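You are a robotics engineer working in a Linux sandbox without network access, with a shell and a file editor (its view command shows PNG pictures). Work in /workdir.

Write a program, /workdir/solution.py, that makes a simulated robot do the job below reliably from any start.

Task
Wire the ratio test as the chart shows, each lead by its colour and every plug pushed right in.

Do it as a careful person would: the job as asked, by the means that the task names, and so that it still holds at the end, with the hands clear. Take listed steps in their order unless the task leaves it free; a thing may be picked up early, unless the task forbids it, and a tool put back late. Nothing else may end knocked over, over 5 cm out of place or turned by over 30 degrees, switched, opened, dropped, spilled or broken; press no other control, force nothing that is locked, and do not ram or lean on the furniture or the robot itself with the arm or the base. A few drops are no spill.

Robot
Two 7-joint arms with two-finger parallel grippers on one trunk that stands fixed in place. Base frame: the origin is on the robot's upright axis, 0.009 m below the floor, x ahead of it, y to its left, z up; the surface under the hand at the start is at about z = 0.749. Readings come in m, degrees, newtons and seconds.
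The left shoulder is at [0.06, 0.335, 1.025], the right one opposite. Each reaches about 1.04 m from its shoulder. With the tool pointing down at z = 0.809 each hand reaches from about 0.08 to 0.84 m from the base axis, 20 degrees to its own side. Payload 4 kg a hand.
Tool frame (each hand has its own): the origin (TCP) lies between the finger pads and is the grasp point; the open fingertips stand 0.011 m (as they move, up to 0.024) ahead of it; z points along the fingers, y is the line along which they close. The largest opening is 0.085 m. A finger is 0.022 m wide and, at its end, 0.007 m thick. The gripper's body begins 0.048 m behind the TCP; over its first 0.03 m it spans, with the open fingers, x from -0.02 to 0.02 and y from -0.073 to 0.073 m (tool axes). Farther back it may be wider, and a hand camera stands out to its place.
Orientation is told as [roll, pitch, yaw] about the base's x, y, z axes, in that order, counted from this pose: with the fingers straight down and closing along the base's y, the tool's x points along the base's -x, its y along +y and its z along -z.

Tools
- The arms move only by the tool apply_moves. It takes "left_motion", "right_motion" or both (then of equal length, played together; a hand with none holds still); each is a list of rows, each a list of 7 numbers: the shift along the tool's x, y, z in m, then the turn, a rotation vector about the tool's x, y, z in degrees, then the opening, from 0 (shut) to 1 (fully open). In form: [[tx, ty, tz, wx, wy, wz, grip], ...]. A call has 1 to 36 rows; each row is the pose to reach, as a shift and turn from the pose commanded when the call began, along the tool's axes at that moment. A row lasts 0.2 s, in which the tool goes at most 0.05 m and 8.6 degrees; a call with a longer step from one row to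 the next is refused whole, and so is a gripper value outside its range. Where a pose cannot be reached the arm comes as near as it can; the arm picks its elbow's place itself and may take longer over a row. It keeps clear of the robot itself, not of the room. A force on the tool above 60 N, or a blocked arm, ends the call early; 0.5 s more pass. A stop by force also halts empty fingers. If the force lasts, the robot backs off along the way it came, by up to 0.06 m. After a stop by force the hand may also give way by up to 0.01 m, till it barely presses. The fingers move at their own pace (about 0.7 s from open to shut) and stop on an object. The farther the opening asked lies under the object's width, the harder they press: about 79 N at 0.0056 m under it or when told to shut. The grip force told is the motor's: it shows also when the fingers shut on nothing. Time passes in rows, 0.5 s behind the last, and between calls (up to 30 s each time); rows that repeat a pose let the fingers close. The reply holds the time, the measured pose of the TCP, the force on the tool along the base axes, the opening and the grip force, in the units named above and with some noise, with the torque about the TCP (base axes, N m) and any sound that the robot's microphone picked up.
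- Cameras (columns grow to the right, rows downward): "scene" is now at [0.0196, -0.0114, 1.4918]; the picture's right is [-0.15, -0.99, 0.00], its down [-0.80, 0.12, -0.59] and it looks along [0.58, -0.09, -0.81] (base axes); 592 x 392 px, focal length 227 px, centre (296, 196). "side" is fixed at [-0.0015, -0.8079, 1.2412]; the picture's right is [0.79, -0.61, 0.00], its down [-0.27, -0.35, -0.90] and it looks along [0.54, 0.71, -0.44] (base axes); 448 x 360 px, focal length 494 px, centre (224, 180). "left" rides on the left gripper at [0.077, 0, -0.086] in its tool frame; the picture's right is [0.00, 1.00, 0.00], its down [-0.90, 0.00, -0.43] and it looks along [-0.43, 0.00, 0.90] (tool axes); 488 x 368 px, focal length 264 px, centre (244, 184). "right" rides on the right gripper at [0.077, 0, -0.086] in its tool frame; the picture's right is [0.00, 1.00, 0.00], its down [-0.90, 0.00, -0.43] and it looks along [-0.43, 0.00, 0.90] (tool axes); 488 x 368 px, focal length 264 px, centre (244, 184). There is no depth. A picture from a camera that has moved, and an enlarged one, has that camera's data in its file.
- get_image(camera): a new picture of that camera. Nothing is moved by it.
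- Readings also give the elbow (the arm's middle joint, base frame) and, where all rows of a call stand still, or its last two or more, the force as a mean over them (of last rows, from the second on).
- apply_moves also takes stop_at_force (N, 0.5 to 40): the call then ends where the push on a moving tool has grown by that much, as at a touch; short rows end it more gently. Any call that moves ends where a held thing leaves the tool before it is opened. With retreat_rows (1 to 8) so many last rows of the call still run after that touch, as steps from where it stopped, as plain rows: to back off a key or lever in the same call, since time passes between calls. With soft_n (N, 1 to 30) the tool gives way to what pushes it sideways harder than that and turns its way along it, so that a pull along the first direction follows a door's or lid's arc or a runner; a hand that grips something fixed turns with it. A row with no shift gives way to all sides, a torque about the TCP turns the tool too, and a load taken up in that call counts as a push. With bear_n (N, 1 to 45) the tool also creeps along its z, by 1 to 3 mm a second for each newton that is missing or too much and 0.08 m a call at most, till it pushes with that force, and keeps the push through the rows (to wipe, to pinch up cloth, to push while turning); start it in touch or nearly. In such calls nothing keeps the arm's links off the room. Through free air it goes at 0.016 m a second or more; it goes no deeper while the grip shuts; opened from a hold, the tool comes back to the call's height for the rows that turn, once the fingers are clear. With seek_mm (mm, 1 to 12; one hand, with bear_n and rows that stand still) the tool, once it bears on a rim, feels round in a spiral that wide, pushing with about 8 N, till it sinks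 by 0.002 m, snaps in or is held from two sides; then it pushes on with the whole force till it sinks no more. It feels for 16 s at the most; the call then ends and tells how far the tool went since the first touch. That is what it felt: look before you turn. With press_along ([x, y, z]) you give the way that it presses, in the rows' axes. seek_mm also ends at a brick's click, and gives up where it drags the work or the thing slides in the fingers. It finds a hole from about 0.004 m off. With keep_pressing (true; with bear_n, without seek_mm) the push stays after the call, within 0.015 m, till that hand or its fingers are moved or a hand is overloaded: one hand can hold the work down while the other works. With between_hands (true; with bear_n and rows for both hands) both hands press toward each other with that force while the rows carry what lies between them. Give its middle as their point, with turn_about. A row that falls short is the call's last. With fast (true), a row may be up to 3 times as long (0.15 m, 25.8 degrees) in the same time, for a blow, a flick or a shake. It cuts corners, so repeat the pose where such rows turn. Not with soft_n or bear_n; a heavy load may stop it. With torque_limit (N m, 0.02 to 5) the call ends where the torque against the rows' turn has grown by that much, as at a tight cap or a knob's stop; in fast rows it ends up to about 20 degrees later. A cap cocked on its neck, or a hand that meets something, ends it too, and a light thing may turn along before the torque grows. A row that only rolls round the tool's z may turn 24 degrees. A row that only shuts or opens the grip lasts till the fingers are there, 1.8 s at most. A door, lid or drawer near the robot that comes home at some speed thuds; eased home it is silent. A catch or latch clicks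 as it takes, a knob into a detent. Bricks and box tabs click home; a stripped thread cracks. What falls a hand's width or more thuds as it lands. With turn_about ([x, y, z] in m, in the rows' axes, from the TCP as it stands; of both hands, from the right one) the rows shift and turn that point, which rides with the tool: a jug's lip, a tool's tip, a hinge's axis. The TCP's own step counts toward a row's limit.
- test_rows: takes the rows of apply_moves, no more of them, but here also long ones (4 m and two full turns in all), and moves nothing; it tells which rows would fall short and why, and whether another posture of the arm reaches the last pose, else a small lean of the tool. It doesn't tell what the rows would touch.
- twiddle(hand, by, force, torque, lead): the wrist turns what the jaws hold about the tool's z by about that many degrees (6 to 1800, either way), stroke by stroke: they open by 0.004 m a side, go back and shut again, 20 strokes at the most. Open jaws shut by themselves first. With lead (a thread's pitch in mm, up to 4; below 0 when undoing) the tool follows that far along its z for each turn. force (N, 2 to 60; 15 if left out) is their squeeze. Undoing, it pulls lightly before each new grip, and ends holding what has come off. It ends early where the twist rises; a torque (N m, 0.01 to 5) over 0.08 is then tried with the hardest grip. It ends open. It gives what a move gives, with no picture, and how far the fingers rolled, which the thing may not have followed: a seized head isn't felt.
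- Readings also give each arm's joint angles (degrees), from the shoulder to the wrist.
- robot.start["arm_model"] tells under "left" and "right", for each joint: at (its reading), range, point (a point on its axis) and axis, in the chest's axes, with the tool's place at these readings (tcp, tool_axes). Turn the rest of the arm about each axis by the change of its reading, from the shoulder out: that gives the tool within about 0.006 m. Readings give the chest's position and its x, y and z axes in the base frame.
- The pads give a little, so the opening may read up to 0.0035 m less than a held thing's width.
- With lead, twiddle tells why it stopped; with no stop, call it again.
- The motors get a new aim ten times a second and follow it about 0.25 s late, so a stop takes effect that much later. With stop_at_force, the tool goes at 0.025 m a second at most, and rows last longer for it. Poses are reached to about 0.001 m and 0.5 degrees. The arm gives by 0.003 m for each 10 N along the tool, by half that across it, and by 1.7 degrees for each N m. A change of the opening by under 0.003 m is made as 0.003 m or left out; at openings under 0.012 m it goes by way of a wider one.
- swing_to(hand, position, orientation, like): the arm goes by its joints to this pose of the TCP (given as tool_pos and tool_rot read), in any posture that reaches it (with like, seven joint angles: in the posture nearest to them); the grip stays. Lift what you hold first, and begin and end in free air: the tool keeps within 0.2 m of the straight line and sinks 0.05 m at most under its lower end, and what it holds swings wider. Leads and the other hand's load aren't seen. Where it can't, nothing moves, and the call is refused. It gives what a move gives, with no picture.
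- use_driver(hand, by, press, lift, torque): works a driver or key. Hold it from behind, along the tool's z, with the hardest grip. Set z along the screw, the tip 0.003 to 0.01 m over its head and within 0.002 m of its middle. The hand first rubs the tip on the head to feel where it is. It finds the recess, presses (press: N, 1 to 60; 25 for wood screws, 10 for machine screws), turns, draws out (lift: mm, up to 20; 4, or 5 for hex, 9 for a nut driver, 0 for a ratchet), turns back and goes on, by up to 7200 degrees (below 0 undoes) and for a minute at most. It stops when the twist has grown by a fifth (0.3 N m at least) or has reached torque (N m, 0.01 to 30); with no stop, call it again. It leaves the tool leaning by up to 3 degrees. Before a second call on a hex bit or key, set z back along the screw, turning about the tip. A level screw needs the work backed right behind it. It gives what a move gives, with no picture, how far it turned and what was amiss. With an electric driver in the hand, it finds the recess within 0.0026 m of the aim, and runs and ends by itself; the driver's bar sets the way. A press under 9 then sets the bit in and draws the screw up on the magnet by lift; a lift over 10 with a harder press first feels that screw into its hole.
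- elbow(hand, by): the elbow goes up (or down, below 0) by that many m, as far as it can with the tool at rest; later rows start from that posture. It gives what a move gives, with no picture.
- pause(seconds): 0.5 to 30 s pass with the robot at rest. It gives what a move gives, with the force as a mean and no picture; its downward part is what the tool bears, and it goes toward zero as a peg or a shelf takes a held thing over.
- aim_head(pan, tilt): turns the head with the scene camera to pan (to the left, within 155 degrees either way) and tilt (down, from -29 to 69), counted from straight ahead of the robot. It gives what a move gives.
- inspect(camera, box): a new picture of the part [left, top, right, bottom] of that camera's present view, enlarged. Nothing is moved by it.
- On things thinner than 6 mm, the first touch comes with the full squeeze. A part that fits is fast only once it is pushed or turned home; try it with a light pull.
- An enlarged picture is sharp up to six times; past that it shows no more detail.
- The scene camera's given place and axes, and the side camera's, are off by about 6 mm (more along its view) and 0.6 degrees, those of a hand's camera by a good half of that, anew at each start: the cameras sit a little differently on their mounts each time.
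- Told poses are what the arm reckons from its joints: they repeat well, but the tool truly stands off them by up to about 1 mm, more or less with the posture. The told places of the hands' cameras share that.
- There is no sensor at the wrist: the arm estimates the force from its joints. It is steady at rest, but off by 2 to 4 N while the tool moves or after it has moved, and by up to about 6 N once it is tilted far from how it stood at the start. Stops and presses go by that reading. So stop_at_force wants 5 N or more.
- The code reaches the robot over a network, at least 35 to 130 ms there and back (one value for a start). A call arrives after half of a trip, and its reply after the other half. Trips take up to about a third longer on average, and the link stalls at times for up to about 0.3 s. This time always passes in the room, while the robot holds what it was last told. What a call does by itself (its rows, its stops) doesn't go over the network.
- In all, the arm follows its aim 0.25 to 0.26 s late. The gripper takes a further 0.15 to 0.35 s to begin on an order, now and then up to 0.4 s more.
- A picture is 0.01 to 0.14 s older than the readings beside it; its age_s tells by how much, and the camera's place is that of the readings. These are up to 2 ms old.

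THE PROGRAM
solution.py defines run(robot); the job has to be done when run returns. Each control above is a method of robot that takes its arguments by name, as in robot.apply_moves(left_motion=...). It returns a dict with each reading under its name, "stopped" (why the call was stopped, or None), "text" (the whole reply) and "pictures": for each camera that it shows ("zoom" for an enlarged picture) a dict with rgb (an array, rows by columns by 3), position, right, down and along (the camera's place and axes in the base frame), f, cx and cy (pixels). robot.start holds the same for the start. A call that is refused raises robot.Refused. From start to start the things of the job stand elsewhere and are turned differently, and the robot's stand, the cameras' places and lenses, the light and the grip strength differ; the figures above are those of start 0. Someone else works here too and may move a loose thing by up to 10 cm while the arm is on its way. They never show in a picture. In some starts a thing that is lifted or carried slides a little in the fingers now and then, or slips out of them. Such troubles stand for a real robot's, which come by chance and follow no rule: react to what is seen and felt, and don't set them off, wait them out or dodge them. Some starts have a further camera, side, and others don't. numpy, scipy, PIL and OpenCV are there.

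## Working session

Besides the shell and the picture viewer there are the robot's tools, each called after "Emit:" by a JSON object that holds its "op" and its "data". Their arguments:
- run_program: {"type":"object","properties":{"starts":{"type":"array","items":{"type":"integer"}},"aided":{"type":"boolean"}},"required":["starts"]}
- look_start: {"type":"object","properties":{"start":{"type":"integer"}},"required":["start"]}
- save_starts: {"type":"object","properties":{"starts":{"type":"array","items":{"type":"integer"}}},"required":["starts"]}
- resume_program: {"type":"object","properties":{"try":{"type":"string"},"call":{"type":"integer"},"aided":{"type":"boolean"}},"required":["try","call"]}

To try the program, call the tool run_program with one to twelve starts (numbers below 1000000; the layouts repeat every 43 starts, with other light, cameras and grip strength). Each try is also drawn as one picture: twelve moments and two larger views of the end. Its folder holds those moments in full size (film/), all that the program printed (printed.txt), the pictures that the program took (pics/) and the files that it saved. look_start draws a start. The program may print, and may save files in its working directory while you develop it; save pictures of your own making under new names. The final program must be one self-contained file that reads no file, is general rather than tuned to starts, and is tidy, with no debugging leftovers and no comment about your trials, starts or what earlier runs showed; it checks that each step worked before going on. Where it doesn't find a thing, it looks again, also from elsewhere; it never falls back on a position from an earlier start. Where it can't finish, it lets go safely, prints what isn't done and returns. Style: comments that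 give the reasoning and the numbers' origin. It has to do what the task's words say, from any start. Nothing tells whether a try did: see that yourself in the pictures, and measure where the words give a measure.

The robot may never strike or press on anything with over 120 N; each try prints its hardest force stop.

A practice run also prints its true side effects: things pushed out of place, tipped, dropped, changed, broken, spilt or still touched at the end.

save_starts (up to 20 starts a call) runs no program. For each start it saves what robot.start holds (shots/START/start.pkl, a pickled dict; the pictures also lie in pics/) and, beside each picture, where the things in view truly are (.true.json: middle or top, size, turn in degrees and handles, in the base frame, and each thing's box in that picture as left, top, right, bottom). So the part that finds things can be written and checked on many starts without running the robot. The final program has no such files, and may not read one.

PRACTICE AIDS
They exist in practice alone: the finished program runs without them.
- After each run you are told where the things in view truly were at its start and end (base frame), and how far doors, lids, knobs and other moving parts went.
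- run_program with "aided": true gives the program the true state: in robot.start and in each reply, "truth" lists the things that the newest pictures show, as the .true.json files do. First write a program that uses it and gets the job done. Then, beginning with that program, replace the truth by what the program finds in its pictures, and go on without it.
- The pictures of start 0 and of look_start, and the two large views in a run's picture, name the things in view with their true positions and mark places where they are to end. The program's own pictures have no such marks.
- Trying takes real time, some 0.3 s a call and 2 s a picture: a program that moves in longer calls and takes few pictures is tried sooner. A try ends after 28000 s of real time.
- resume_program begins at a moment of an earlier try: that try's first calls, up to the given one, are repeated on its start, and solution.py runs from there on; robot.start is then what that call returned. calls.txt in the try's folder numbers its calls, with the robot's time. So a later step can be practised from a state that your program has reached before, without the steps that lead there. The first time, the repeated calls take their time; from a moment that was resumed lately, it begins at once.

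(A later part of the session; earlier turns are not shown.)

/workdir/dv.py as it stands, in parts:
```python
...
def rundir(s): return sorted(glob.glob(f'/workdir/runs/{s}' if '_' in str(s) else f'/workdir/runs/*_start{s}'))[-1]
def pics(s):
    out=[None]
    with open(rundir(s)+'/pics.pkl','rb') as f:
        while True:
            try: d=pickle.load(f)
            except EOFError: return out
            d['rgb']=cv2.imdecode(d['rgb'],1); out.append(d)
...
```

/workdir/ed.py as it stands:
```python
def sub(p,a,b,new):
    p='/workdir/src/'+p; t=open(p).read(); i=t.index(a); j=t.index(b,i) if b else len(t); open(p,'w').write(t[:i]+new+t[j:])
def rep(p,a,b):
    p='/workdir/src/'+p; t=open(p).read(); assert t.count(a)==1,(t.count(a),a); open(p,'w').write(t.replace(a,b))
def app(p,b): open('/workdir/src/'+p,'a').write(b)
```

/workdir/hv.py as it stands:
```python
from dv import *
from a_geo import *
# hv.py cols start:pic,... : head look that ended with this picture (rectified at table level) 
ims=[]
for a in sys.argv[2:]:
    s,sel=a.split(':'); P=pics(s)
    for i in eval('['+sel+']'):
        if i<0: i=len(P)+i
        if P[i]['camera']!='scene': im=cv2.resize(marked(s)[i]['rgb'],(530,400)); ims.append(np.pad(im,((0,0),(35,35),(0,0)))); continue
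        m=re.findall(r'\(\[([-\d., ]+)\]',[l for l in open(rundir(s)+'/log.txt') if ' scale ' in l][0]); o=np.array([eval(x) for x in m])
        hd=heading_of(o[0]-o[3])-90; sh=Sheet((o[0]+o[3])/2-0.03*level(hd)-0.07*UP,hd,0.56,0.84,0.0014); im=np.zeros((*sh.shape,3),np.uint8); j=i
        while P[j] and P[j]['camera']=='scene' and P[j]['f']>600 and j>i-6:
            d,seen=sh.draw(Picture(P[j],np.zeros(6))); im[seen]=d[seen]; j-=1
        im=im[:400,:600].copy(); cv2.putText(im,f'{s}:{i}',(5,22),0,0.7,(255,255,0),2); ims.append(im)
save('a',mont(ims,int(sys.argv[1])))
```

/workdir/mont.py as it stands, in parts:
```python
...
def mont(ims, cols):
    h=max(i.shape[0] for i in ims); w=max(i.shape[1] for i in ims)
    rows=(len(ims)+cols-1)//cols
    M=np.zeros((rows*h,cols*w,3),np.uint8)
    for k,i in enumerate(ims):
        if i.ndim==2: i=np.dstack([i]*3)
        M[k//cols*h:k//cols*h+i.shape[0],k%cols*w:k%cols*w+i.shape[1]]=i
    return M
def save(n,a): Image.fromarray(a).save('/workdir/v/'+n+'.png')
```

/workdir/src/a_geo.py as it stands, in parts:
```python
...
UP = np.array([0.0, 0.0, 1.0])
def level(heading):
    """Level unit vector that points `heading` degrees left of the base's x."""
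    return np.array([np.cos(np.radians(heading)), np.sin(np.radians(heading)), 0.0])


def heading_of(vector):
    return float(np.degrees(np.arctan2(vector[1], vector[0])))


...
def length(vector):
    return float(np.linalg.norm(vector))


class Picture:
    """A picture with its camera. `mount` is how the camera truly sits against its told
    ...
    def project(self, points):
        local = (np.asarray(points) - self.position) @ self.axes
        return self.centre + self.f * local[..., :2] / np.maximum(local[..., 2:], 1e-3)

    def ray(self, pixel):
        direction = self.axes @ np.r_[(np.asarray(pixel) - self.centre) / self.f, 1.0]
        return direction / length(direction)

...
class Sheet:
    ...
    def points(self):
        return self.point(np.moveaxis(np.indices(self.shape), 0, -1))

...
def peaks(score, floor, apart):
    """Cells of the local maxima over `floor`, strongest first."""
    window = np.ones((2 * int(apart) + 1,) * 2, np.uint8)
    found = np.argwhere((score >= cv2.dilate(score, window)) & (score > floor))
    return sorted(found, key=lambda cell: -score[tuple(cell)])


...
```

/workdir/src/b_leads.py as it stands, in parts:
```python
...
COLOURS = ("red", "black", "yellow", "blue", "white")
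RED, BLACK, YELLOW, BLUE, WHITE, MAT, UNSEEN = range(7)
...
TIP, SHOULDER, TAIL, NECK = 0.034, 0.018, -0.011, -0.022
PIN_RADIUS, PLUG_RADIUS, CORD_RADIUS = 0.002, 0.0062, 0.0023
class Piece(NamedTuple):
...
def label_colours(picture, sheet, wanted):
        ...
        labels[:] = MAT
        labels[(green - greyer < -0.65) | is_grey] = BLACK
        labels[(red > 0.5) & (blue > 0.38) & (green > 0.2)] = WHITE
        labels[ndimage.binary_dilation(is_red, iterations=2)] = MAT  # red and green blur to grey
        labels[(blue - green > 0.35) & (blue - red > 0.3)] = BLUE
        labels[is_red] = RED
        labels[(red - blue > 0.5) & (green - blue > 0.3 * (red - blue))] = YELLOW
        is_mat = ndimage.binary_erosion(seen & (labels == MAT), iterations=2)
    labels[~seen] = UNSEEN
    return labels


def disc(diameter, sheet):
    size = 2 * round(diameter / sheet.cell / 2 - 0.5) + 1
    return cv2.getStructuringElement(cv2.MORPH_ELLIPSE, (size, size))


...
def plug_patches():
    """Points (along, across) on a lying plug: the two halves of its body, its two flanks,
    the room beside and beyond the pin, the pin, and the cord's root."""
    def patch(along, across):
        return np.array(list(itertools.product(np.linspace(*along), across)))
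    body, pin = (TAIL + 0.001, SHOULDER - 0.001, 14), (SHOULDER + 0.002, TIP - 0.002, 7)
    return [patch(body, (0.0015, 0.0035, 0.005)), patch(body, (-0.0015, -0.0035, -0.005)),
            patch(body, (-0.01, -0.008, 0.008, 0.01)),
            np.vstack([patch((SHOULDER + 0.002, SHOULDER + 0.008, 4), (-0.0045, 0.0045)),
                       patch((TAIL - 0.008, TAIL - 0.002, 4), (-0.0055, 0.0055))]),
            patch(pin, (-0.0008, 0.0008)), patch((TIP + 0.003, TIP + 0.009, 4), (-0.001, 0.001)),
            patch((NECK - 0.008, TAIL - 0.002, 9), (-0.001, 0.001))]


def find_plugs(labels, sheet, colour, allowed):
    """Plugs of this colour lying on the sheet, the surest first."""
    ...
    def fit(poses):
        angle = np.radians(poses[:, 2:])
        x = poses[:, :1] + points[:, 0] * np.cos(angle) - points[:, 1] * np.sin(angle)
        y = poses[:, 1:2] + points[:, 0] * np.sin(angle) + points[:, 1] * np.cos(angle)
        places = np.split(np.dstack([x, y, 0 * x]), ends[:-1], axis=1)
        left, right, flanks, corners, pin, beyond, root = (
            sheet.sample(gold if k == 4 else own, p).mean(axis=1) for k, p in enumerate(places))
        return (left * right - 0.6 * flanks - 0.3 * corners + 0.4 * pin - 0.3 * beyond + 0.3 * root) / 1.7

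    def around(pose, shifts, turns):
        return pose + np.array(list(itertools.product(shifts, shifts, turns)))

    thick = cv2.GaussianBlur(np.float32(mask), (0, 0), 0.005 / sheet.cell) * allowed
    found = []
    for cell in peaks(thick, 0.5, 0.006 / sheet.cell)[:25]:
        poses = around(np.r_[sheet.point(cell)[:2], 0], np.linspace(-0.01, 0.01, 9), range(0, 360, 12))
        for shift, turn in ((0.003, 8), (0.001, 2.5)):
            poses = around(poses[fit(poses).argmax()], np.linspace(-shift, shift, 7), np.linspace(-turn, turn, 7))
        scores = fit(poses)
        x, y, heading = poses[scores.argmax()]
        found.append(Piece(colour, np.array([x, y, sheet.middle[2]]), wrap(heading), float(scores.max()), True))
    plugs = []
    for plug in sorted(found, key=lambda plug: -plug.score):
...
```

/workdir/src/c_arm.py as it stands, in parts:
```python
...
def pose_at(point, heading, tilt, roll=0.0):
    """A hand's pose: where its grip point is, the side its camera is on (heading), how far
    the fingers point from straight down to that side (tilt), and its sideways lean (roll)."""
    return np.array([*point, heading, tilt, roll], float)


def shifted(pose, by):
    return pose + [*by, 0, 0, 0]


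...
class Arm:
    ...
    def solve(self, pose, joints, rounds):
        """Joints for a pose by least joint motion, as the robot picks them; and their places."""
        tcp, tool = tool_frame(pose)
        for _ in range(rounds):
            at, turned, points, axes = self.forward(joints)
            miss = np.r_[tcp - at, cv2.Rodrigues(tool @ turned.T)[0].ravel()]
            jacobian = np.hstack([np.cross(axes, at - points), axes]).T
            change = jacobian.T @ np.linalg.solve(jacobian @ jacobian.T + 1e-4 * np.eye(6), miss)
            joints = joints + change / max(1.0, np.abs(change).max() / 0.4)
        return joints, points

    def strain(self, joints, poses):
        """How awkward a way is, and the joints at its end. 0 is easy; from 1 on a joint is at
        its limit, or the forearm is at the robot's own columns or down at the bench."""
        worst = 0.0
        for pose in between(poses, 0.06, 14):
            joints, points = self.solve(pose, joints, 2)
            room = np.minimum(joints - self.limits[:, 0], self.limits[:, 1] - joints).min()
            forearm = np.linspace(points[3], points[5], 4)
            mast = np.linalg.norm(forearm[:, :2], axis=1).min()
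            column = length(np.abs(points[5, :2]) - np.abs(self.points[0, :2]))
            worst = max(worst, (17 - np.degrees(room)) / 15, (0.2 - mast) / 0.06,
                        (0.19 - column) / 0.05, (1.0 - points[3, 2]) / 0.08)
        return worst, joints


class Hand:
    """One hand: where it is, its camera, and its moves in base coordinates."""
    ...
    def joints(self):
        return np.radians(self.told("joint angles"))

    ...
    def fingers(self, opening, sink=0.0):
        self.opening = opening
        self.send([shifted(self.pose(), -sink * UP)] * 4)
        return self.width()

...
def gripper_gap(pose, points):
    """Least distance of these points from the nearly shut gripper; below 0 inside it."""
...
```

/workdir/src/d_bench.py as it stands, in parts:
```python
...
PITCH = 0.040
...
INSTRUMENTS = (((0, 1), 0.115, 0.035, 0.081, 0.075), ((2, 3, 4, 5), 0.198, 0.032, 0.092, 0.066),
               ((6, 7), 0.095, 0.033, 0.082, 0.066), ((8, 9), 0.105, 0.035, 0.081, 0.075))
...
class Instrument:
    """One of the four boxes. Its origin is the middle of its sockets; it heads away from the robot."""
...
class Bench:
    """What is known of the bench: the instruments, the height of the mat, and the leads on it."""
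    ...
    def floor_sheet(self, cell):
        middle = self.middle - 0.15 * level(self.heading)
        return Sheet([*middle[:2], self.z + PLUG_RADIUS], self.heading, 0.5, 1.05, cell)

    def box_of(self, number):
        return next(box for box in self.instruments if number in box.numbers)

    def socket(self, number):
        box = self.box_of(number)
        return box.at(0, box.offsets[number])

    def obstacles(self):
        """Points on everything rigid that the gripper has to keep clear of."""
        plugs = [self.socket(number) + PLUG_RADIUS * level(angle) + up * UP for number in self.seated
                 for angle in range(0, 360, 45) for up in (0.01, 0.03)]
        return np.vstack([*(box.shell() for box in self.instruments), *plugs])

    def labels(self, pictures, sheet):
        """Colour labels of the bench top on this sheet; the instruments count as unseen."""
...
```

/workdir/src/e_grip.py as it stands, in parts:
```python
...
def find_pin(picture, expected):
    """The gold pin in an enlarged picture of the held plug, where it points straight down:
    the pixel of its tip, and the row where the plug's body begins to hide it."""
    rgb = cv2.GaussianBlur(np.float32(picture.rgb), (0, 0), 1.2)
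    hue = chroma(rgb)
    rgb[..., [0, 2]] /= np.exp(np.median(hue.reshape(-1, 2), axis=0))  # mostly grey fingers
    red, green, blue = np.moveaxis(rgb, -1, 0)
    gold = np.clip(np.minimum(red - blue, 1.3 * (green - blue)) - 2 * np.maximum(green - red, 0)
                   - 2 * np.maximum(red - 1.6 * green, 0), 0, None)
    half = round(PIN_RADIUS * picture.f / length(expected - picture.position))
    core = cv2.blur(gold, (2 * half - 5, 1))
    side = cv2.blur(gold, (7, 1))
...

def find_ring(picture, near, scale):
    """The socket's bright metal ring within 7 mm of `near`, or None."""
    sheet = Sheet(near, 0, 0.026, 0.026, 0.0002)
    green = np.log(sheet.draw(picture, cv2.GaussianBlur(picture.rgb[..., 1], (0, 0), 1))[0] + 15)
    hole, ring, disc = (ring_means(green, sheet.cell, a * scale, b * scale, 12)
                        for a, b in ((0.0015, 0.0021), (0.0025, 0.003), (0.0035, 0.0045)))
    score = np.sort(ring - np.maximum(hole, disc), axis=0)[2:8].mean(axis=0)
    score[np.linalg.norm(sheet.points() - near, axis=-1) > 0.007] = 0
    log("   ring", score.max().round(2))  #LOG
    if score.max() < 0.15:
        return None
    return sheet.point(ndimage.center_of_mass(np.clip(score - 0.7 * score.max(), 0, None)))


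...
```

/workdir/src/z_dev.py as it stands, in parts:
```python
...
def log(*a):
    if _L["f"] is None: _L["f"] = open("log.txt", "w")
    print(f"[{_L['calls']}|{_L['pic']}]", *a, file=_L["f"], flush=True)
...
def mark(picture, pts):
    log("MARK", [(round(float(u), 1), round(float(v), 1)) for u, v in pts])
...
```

View /workdir/v/a.png

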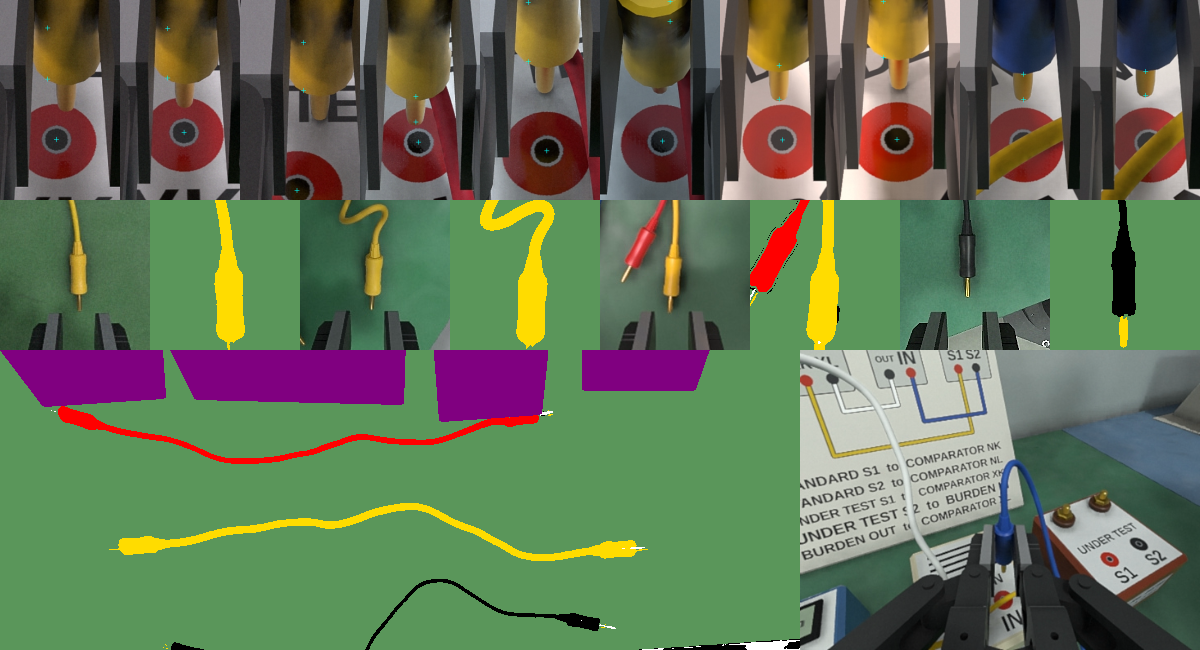

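```bash
cd /workdir && python3 - <<'E'
from ed import *
sub('e_grip.py',"    rgb = cv2.GaussianBlur(np.float32(picture.rgb), (0, 0), 1.2)","def find_ring",'''    logs = np.log(cv2.GaussianBlur(np.float32(picture.rgb), (0, 0), 1.2) + 15)
    tint = logs[..., 1] - logs[..., 2]  # about 0.5 on gold, none on the panel, its print or its discs
    gold = np.clip((tint - np.median(tint) - 0.1) / 0.25, 0, 1)
    half = round(PIN_RADIUS * picture.f / length(expected - picture.position))
    core, side = cv2.blur(gold, (2 * half - 7, 1)), cv2.blur(gold, (7, 1))
    left, right = np.roll(side, half + 6, axis=1), np.roll(side, -half - 6, axis=1)
    # The tip is where a bar that is no wider than the pin ends; a yellow plug or cord is wider.
    bar = cv2.blur(core - 0.35 * (left + right) - 0.3 * np.maximum(left, right), (1, half))
    ending = np.roll(bar, half, axis=0) - 0.5 * np.roll(cv2.blur(core, (1, 5)), -4, axis=0)
    u, v = picture.project(expected).round().astype(int)
    window = np.zeros(gold.shape, bool)
    window[max(v - 8 * half, 2 * half):v + 8 * half, max(u - 2 * half, 0):u + 2 * half] = True
    row, column = np.unravel_index((ending * window).argmax(), gold.shape)
    if ending[row, column] < 0.4:
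        return None
    on = (side - np.minimum(left, right))[:, column] > 0.5
    runs = ndimage.label(ndimage.binary_closing(on, np.ones(5)))[0]
    rows = np.flatnonzero(on & (runs == runs[row - half]))
    if not half < len(rows) < 7 * half:
        return None
    end = gold[rows[-1] - half:rows[-1], column - half - 4:column + half + 5].mean(axis=0)
    middle = column + np.average(np.arange(-half - 4, half + 5), weights=end)
    log("   pin", round(float(ending[row, column]), 2), int(u), int(v), round(middle, 1), rows[-1], rows[0])  #LOG
    mark(picture, [(middle, rows[-1]), (middle, rows[0])])  #LOG
    return np.array([middle, rows[-1] + 0.5]), rows[0] - 0.5


''')
rep('b_leads.py',"    labels[~seen] = UNSEEN\n","""    # Blur widens a bright lead; its true edge is where its contrast has fallen to about half.
    contrast = np.float32(np.linalg.norm(drawn + 6 - np.exp(mat), axis=-1))
    labels[(labels != BLACK) & (contrast < 0.4 * cv2.dilate(contrast, disc(0.003, sheet)))] = MAT
    labels[~seen] = UNSEEN
""")
sub('b_leads.py',"    thick = cv2.GaussianBlur","    found = []","""    thick = cv2.GaussianBlur(np.float32(mask), (0, 0), 0.005 / sheet.cell)
    middles = [cell for cell in peaks(thick * allowed, 0.45, 0.005 / sheet.cell) if thick[tuple(cell)] < 0.93]
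""")
rep('b_leads.py',"for cell in peaks(thick, 0.5, 0.006 / sheet.cell)[:25]:","for cell in middles[:30]:")
rep('b_leads.py',"0.6 * flanks - 0.3 * corners + 0.4 * pin","0.6 * flanks - 0.7 * corners + 0.4 * pin")
rep('b_leads.py',"patch(body, (-0.01, -0.008, 0.008, 0.01))","patch(body, (-0.0105, -0.0085, 0.0085, 0.0105))")
E
cat > t5.py <<'E'
from dv import *
from f_job import *
def bench_of(s):
    L=open(rundir(s)+'/log.txt').read(); b=Bench.__new__(Bench); b.seated={}
    mounts={m[0]:np.r_[np.array(m[1].split(),float)/1e3,np.radians(np.array(m[2].split(),float))] for m in re.findall(r'mount (\w+) \[(.*?)\] \[(.*?)\]',L)}
    m=re.search(r' scale (\S+) z (\S+) (\[\(.*\)\])',L); b.scale,b.z=float(m[1]),float(m[2]); pl=[]
    for (o,h),spec in zip(eval(m[3]),INSTRUMENTS):
        n=len(spec[0]); pl+=[np.array(o)+level(h+90)*PITCH*b.scale*((n-1)/2-k) for k in range(n)]
    pl=np.array(pl); b.instruments=[Instrument(sp,pl,b.scale,[]) for sp in INSTRUMENTS]
    b.middle=pl.mean(0); b.heading=heading_of(pl[:4].mean(0)-pl[6:].mean(0))-90; b.mounts=mounts
    return b
if __name__=='__main__':
  ims=[]; builtins.log=lambda *a:None
  for s in ('014_start4','014_start1','014_start2','014_start5'):
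    P=pics(s); b=bench_of(s); L=open(rundir(s)+'/log.txt').read(); old={int(m[0]):m[1:] for m in re.findall(r'\|(\d+)\]    pin \d+ \(.*\) (\S+) (\d+) (\d+)',L)}; D=[]
    for i,p in enumerate(P):
        if p and p['camera']!='scene' and p['f']>1000:
            pic=Picture(p,np.zeros(6)); r=find_pin(pic,pic.position+0.152*pic.ray([245,160]))
            d=None if r is None or i not in old else np.array([r[0][0],r[0][1]-.5,r[1]+.5])-np.array(old[i],float)
            if d is None or abs(d).max()>4:
                im=p['rgb'].copy()
                if r: [cv2.drawMarker(im,(round(r[0][0]),round(v)),(0,255,255),0,15,3) for v in (r[0][1],r[1])]
                ims.append(cv2.resize(im[:300,174:314],(60,128),interpolation=cv2.INTER_AREA))
            else: D.append(d)
    print(s,len(D),np.mean(D,0).round(1),np.std(D,0).round(1))
    i=int(re.search(r'\|(\d+)\]   plan',L)[1]); I=[j for j in range(i-3,i+1)]; sh=b.floor_sheet(0.001)
    m=b.labels([Picture(P[j],b.mounts['scene']) for j in I],sh); out=''
    T={tuple(t['centre']):t['name'] for j in I for t in P[j]['truth'] if t['name'].endswith('plug')}
    for c in range(5):
        F=find_plugs(m,sh,c,(sh.points()-b.middle)@level(b.heading)>-0.31); used=[]
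        for t,n in T.items():
            if n.startswith(COLOURS[c]):
                f=min(F,key=lambda f:length(f.place-t)); d=np.array(t)-f.place; used.append(id(f)); out+=' %s(%.0f,%.0f %.2f)'%(n[:3],d@level(f.heading)*1e3-6,d@level(f.heading+90)*1e3,f.score)
        out+=' x%.2f'%max([f.score for f in F if id(f) not in used],default=0)
    print(out)
  save('a',mont(ims,20))
E
python3 t5.py
```

```text
014_start4 8 [-0.4  1.8  1.2] [0.4 1.1 1.4]
 red(0,-2 0.57) red(2,5 0.40) x0.00 bla(1,-1 0.63) bla(1,1 0.70) x0.40 yel(11,-0 0.67) yel(12,-0 0.68) x0.50 blu(-2,-1 0.59) blu(-0,0 0.63) x0.00 whi(1,-1 0.66) whi(1,1 0.67) x0.00
014_start1 14 [-0.1  1.8  0.9] [0.4 0.6 1.6]
 red(-0,0 0.62) red(2,0 0.67) x0.46 bla(1,-1 0.62) bla(1,1 0.67) x0.55 yel(11,-4 0.69) yel(14,-1 0.53) x0.46 blu(-0,-1 0.62) blu(1,1 0.64) x0.00 whi(1,-1 0.62) whi(1,0 0.68) x0.50
014_start2 19 [-0.3  1.6  0.5] [0.4 0.6 1.6]
 red(1,-2 0.71) red(1,0 0.85) x0.40 bla(2,-2 0.79) bla(1,-0 0.70) x0.50 yel(2,-2 0.67) yel(0,1 0.63) x0.53 blu(1,-2 0.77) blu(1,1 0.79) x0.00 whi(1,-1 0.80) whi(1,-0 0.73) x0.00
014_start5 13 [0.  1.7 0.6] [0.4 0.6 1.3]
 red(1,-1 0.75) red(-1,1 0.73) x0.00 bla(1,1 0.70) bla(1,0 0.82) x0.42 yel(-1,-0 0.61) yel(12,-3 0.68) x0.50 blu(1,-0 0.75) blu(1,1 0.71) x0.00 whi(1,0 0.77) whi(1,0 0.70) x0.51
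```

View /workdir/v/a.png

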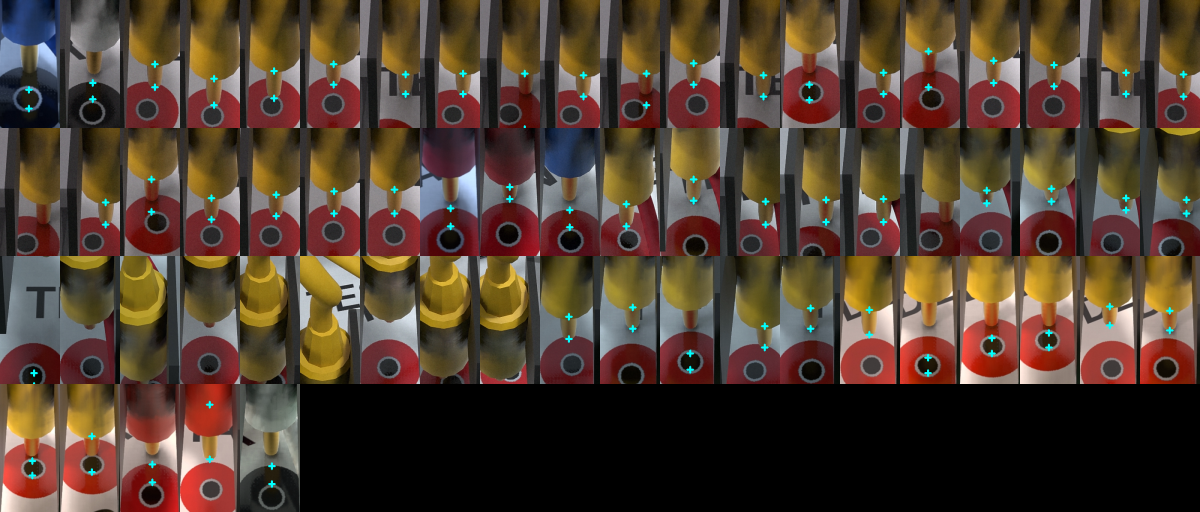

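```bash
cd /workdir && python3 - <<'E'
from ed import *
sub('e_grip.py',"    logs = np.log(cv2.GaussianBlur(np.float32(picture.rgb), (0, 0), 1.2) + 15)","    half = round(PIN",'''    _, green, blue = np.moveaxis(cv2.GaussianBlur(np.float32(picture.rgb), (0, 0), 1.2) + 1, -1, 0)
    # Green over blue, free of the cast: 45 to 80 on the pin, under 20 on its mirror image in
    # the panel, none on the print, the discs or the fingers.
    gold = np.clip((green - blue * np.median(green / blue) - 12) / 28, 0, 1)
''')
rep('b_leads.py','''            np.vstack([patch((SHOULDER + 0.002, SHOULDER + 0.008, 4), (-0.0045, 0.0045)),
                       patch((TAIL - 0.008, TAIL - 0.002, 4), (-0.0055, 0.0055))]),''','''            np.vstack([patch((SHOULDER + 0.0015, SHOULDER + 0.006, 4), (-0.005, -0.004, 0.004, 0.005)),
                       patch((TAIL - 0.006, TAIL - 0.002, 3), (-0.0055, 0.0055))]),''')
rep('b_leads.py',"0.7 * corners + 0.4 * pin - 0.3 * beyond + 0.3 * root) / 1.7","0.9 * corners + 0.3 * pin - 0.3 * beyond + 0.3 * root) / 1.5")
E
python3 t5.py
```

```text
014_start4 8 [0.5 0.6 2. ] [0.4 1.4 1.3]
 red(-4,-1 0.64) red(1,5 0.45) x0.00 bla(-1,-1 0.68) bla(0,1 0.77) x0.45 yel(-3,-1 0.63) yel(-2,0 0.64) x0.45 blu(-4,-1 0.66) blu(-1,0 0.69) x0.00 whi(-1,-1 0.72) whi(-1,1 0.72) x0.00
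014_start1 13 [0.5 0.5 1.5] [0.7 0.7 1.1]
 red(-3,1 0.69) red(-1,0 0.73) x0.44 bla(-1,-1 0.66) bla(1,1 0.74) x0.58 yel(12,3 0.65) yel(-1,0 0.49) x0.47 blu(-2,-1 0.67) blu(-1,1 0.69) x0.00 whi(-2,-0 0.67) whi(-1,0 0.74) x0.56
014_start2 21 [0.1 1.5 1.1] [0.2 0.6 1.2]
 red(0,-2 0.77) red(-1,1 0.89) x0.00 bla(1,-2 0.84) bla(0,-0 0.76) x0.57 yel(-0,-2 0.70) yel(-1,1 0.69) x0.50 blu(-1,-2 0.81) blu(-0,1 0.84) x0.00 whi(0,-1 0.84) whi(-2,-1 0.74) x0.00
014_start5 13 [0.  1.2 1.8] [0.6 0.7 0.9]
 red(0,-1 0.80) red(-2,1 0.77) x0.00 bla(0,1 0.74) bla(0,0 0.86) x0.50 yel(-1,-0 0.68) yel(-2,0 0.66) x0.46 blu(-0,-0 0.79) blu(-1,0 0.76) x0.00 whi(-0,-0 0.81) whi(-0,0 0.75) x0.56
```

View /workdir/v/a.png

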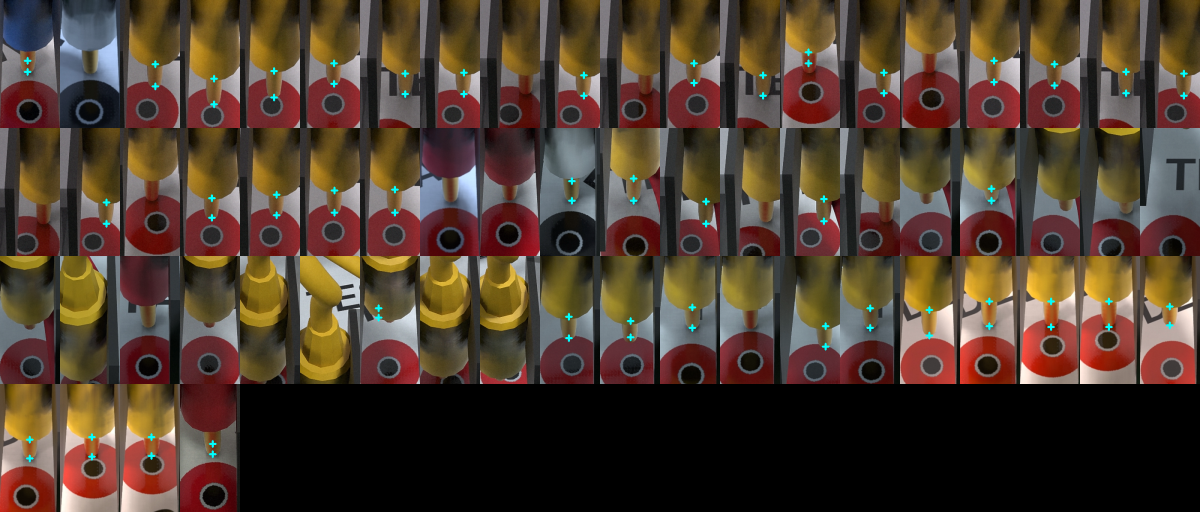

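```bash
cd /workdir && python3 - <<'E'
from ed import *
rep('e_grip.py',"""/ 28, 0, 1)
""","""/ 28, 0, 1)
    gold = ndimage.grey_closing(gold, (1, 21))  # down its middle the pin mirrors the socket's disc
""")
rep('e_grip.py',"on = (side - np.minimum(left, right))[:, column] > 0.5","on = (core - np.minimum(left, right))[:, column] > 0.4 * core[row - half, column]")
rep('e_grip.py',"if ending[row, column] < 0.4:","if ending[row, column] < 0.3:")
rep('b_leads.py',"SHOULDER + 0.0015, SHOULDER + 0.006, 4","SHOULDER + 0.0022, SHOULDER + 0.007, 4")
E
python3 t5.py | grep start; cat > t6.py <<'E'
from t5 import *
import time
start=pickle.load(open('shots/5/start.pkl','rb'))
class R: pass
R.start=start; hands=[Hand(R,'left'),Hand(R,'right')]
for s in ('014_start4','014_start1','014_start2','014_start5'):
    b=bench_of(s); print(s)
    for n in (0,1,5,6,7,8,9):
        out=f'{n} {b.socket(n)[:2].round(2)!s:14}'; H=b.box_of(n).heading; T=range(-80,81,8)
        poses=[pose_at(b.socket(n)+0.018*UP,H+t,75) for t in T]
        for h in hands:
            for p in poses:
                via=pose_at(p[:3]-0.07*level(b.heading)+0.066*UP,p[3],20)
                st=h.arm.strain(h.rest_joints,[h.rest,via,shifted(p,0.066*UP),p])[0]; out+='#' if st>1 else str(int(st*9.99))
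            out+=' | '
        for p in poses:
            b.seated={}; g=gripper_gap(p,b.obstacles()); bl=[]
            for m in range(10):
                b.seated={m:0}
                if m!=n and gripper_gap(p,b.obstacles()[-16:])<0.002: bl.append(m)
            out+='B' if g<0.002 else str(bl[0]) if bl else '.'
        if n>4 or s[-1]=='5': print(out)
E
python3 - <<'E'
from ed import *
rep('c_arm.py',"        return joints, points\n\n    def strain","        return joints, points, length(miss[:3])\n\n    def strain")
rep('c_arm.py','''as the robot picks them; and their places."""''','''as the robot picks them; their places;
        and how far the tool was still off in the last round."""''')
rep('c_arm.py',"joints, points = self.solve(pose, joints, 2)","joints, points, miss = self.solve(pose, joints, 3)")
rep('c_arm.py',"""(1.0 - points[3, 2]) / 0.08)
""","""(1.0 - points[3, 2]) / 0.08,
                        (45 - np.degrees(joints[3])) / 25, miss / 0.004)
            if worst > 2:
                return 2.0, joints
""")
rep('c_arm.py','''its limit, or the forearm is at the robot's own columns or down at the bench."""''','''its limit, the arm is stretched out, or the forearm is at the robot's columns or the bench."""''')
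E
python3 t6.py
```

```text
014_start4 10 [ 0.5 -0.7  0. ] [0.4 1.1 1.1]
014_start1 17 [ 0.5 -0.6  0.2] [0.6 1.1 1.3]
014_start2 21 [ 0.1  0.3 -0. ] [0.2 0.6 1.6]
014_start5 14 [-0.  -0.1  0.2] [0.6 0.6 0.7]
014_start4
5 [ 0.64 -0.1 ] 00021001#####73003### | ####5000009#####30111 | BB2B3...........66BBB
6 [ 0.59 -0.19] 131002####996416##### | #6000005########73221 | B55.............77BBB
7 [ 0.58 -0.23] 23100######8634###### | 8200004#########74210 | B6666...........BBBBB
8 [ 0.57 -0.35] ##865################ | 000004#########985200 | BBBB77..........99999
9 [ 0.56 -0.39] ##################### | 000039###########3100 | BBBB8................
014_start1
5 [ 0.58 -0.03] 0021101######531001## | ####3000029######4111 | BB2B3..............6B
6 [ 0.58 -0.14] 21019####986312###### | 6000006#######9622110 | BB5B...........7BBBBB
7 [ 0.58 -0.18] 2002######8531####### | 200004########9532100 | BBB666.........BBBBBB
8 [ 0.59 -0.29] 54112#####97######### | 3000018########844210 | BBBBB77.........99999
9 [ 0.58 -0.33] #9656################ | 000005#########763100 | BBBB7................
014_start2
5 [ 0.63 -0.13] 0221005####96300##### | ##6000005######411211 | BB223.............BBB
6 [ 0.62 -0.25] 232106#####747####### | 91000019######9623210 | BBB55...........BBBBB
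7 [ 0.61 -0.29] 74211#####97######### | 3000006#######9633210 | BBB66.........BBBBBBB
8 [ 0.57 -0.39] ##################### | 00006##########931000 | BB7.............99999
9 [ 0.56 -0.43] ##################### | 0003###########710000 | BB888................
014_start5
0 [0.61 0.2 ]   000123368######700000 | ########74469#####001 | ...............111BBB
1 [0.61 0.16]   000122369######300001 | #######402579####4001 | 000000...........2BBB
5 [ 0.56 -0.09] 011000######753103### | ###300004########6321 | BB2B3...............6
6 [ 0.59 -0.2 ] 132102######7425##### | #7100004########74221 | BBBBBB55........BBBBB
7 [ 0.58 -0.24] 23100######9645###### | 93000039########84311 | BBBBBBB......BBBBBBBB
8 [ 0.53 -0.34] 32######9############ | 004#############70000 | 7..............999999
9 [ 0.53 -0.38] ##################### | 027#############20000 | 888888...............
```

View /workdir/v/a.png

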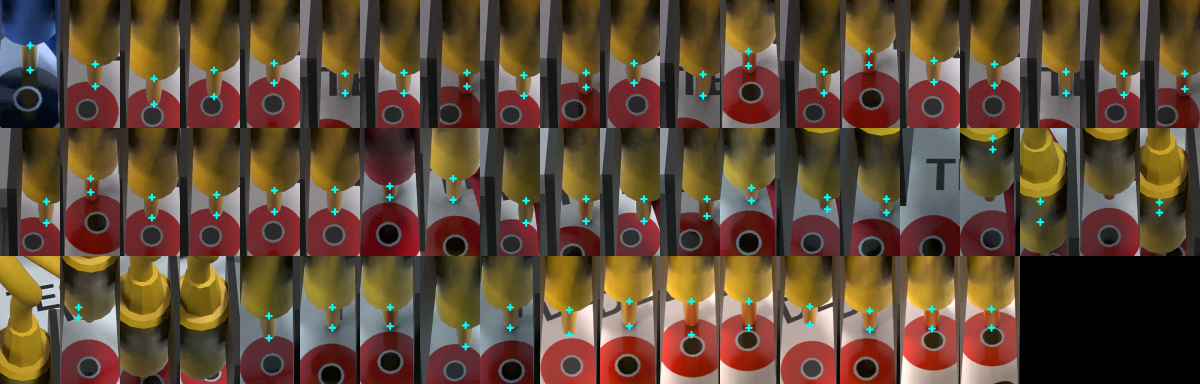

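```bash
cd /workdir && python3 hv.py 2 1:-1 2:109,-1 4:-1; grep -h "ring off" runs/014_start*/log.txt | sed 's/.*\[ *\(.*\)\]/\1/' | awk '{r=sqrt($1*$1+$2*$2); h[int(r*2)]++} END{for(k in h) printf "%s:%s ",k/2,h[k]; print ""}'; grep -h -A1 "follow" runs/014_start*/log.txt | grep -B1 " mv" | grep follow | awk '{sub(/.*\) /,""); printf "%s ", $1; if ($1!=$2) printf "(%s) ", $0}' | cut -c1-900
```

```text
0:66 0.5:22 1:20 
0.24 (0.24 0.27 [-1.   0.2  0. ] 0.0) 0.26 (0.26 0.27 [-1.   0.3  0. ] -2.5) 0.33 0.26 (0.26 0.31 [-0.8  1.2  0. ] 2.5) 0.36 0.44 (0.44 0.43 [0. 0. 0.] 0.0) 0.49 (0.49 0.48 [0. 0. 0.] 0.0) 0.49 (0.49 0.48 [0. 0. 0.] 0.0) 0.25 (0.25 0.38 [-1.   0.3  0. ] -3.0) 0.46 0.44 0.26 (0.26 0.27 [0.3 1.  0. ] -0.5) 0.46 0.44 0.18 (0.18 0.21 [-0.7  1.2  0. ] -0.5) 0.35 (0.35 0.37 [-1.   0.2  0. ] 0.0) 0.34 (0.34 0.36 [-0.2 -1.   0. ] 0.5) 0.2 (0.2 0.23 [-0.8  1.2  0. ] -0.5) 0.21 (0.21 0.24 [-0.8  1.2  0. ] -0.5) 0.2 (0.2 0.22 [-1.   0.3  0. ] 0.0) 0.2 (0.2 0.27 [-1.2 -0.7  0. ] 0.0) 0.21 (0.21 0.25 [-1.   0.3  0. ] 0.0) 0.31 (0.31 0.35 [ 0. -0.  0.] -1.0) 0.26 (0.26 0.34 [0. 0. 0.] -2.0) 0.19 (0.19 0.25 [-1.   0.3  0. ] 0.0) 0.21 (0.21 0.26 [-1.2 -0.7  0. ] 0.0) 0.21 (0.21 0.23 [-1.   0.3  0. ] 0.0) 0.18 (0.18 0.23 [-1.2 -0.7  0. ] 0.0) 0.33 (0.33 0.37 [-1.   0.3  0. ] -0.5) 0.17 (0.17 0.21 [11.7 -
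```

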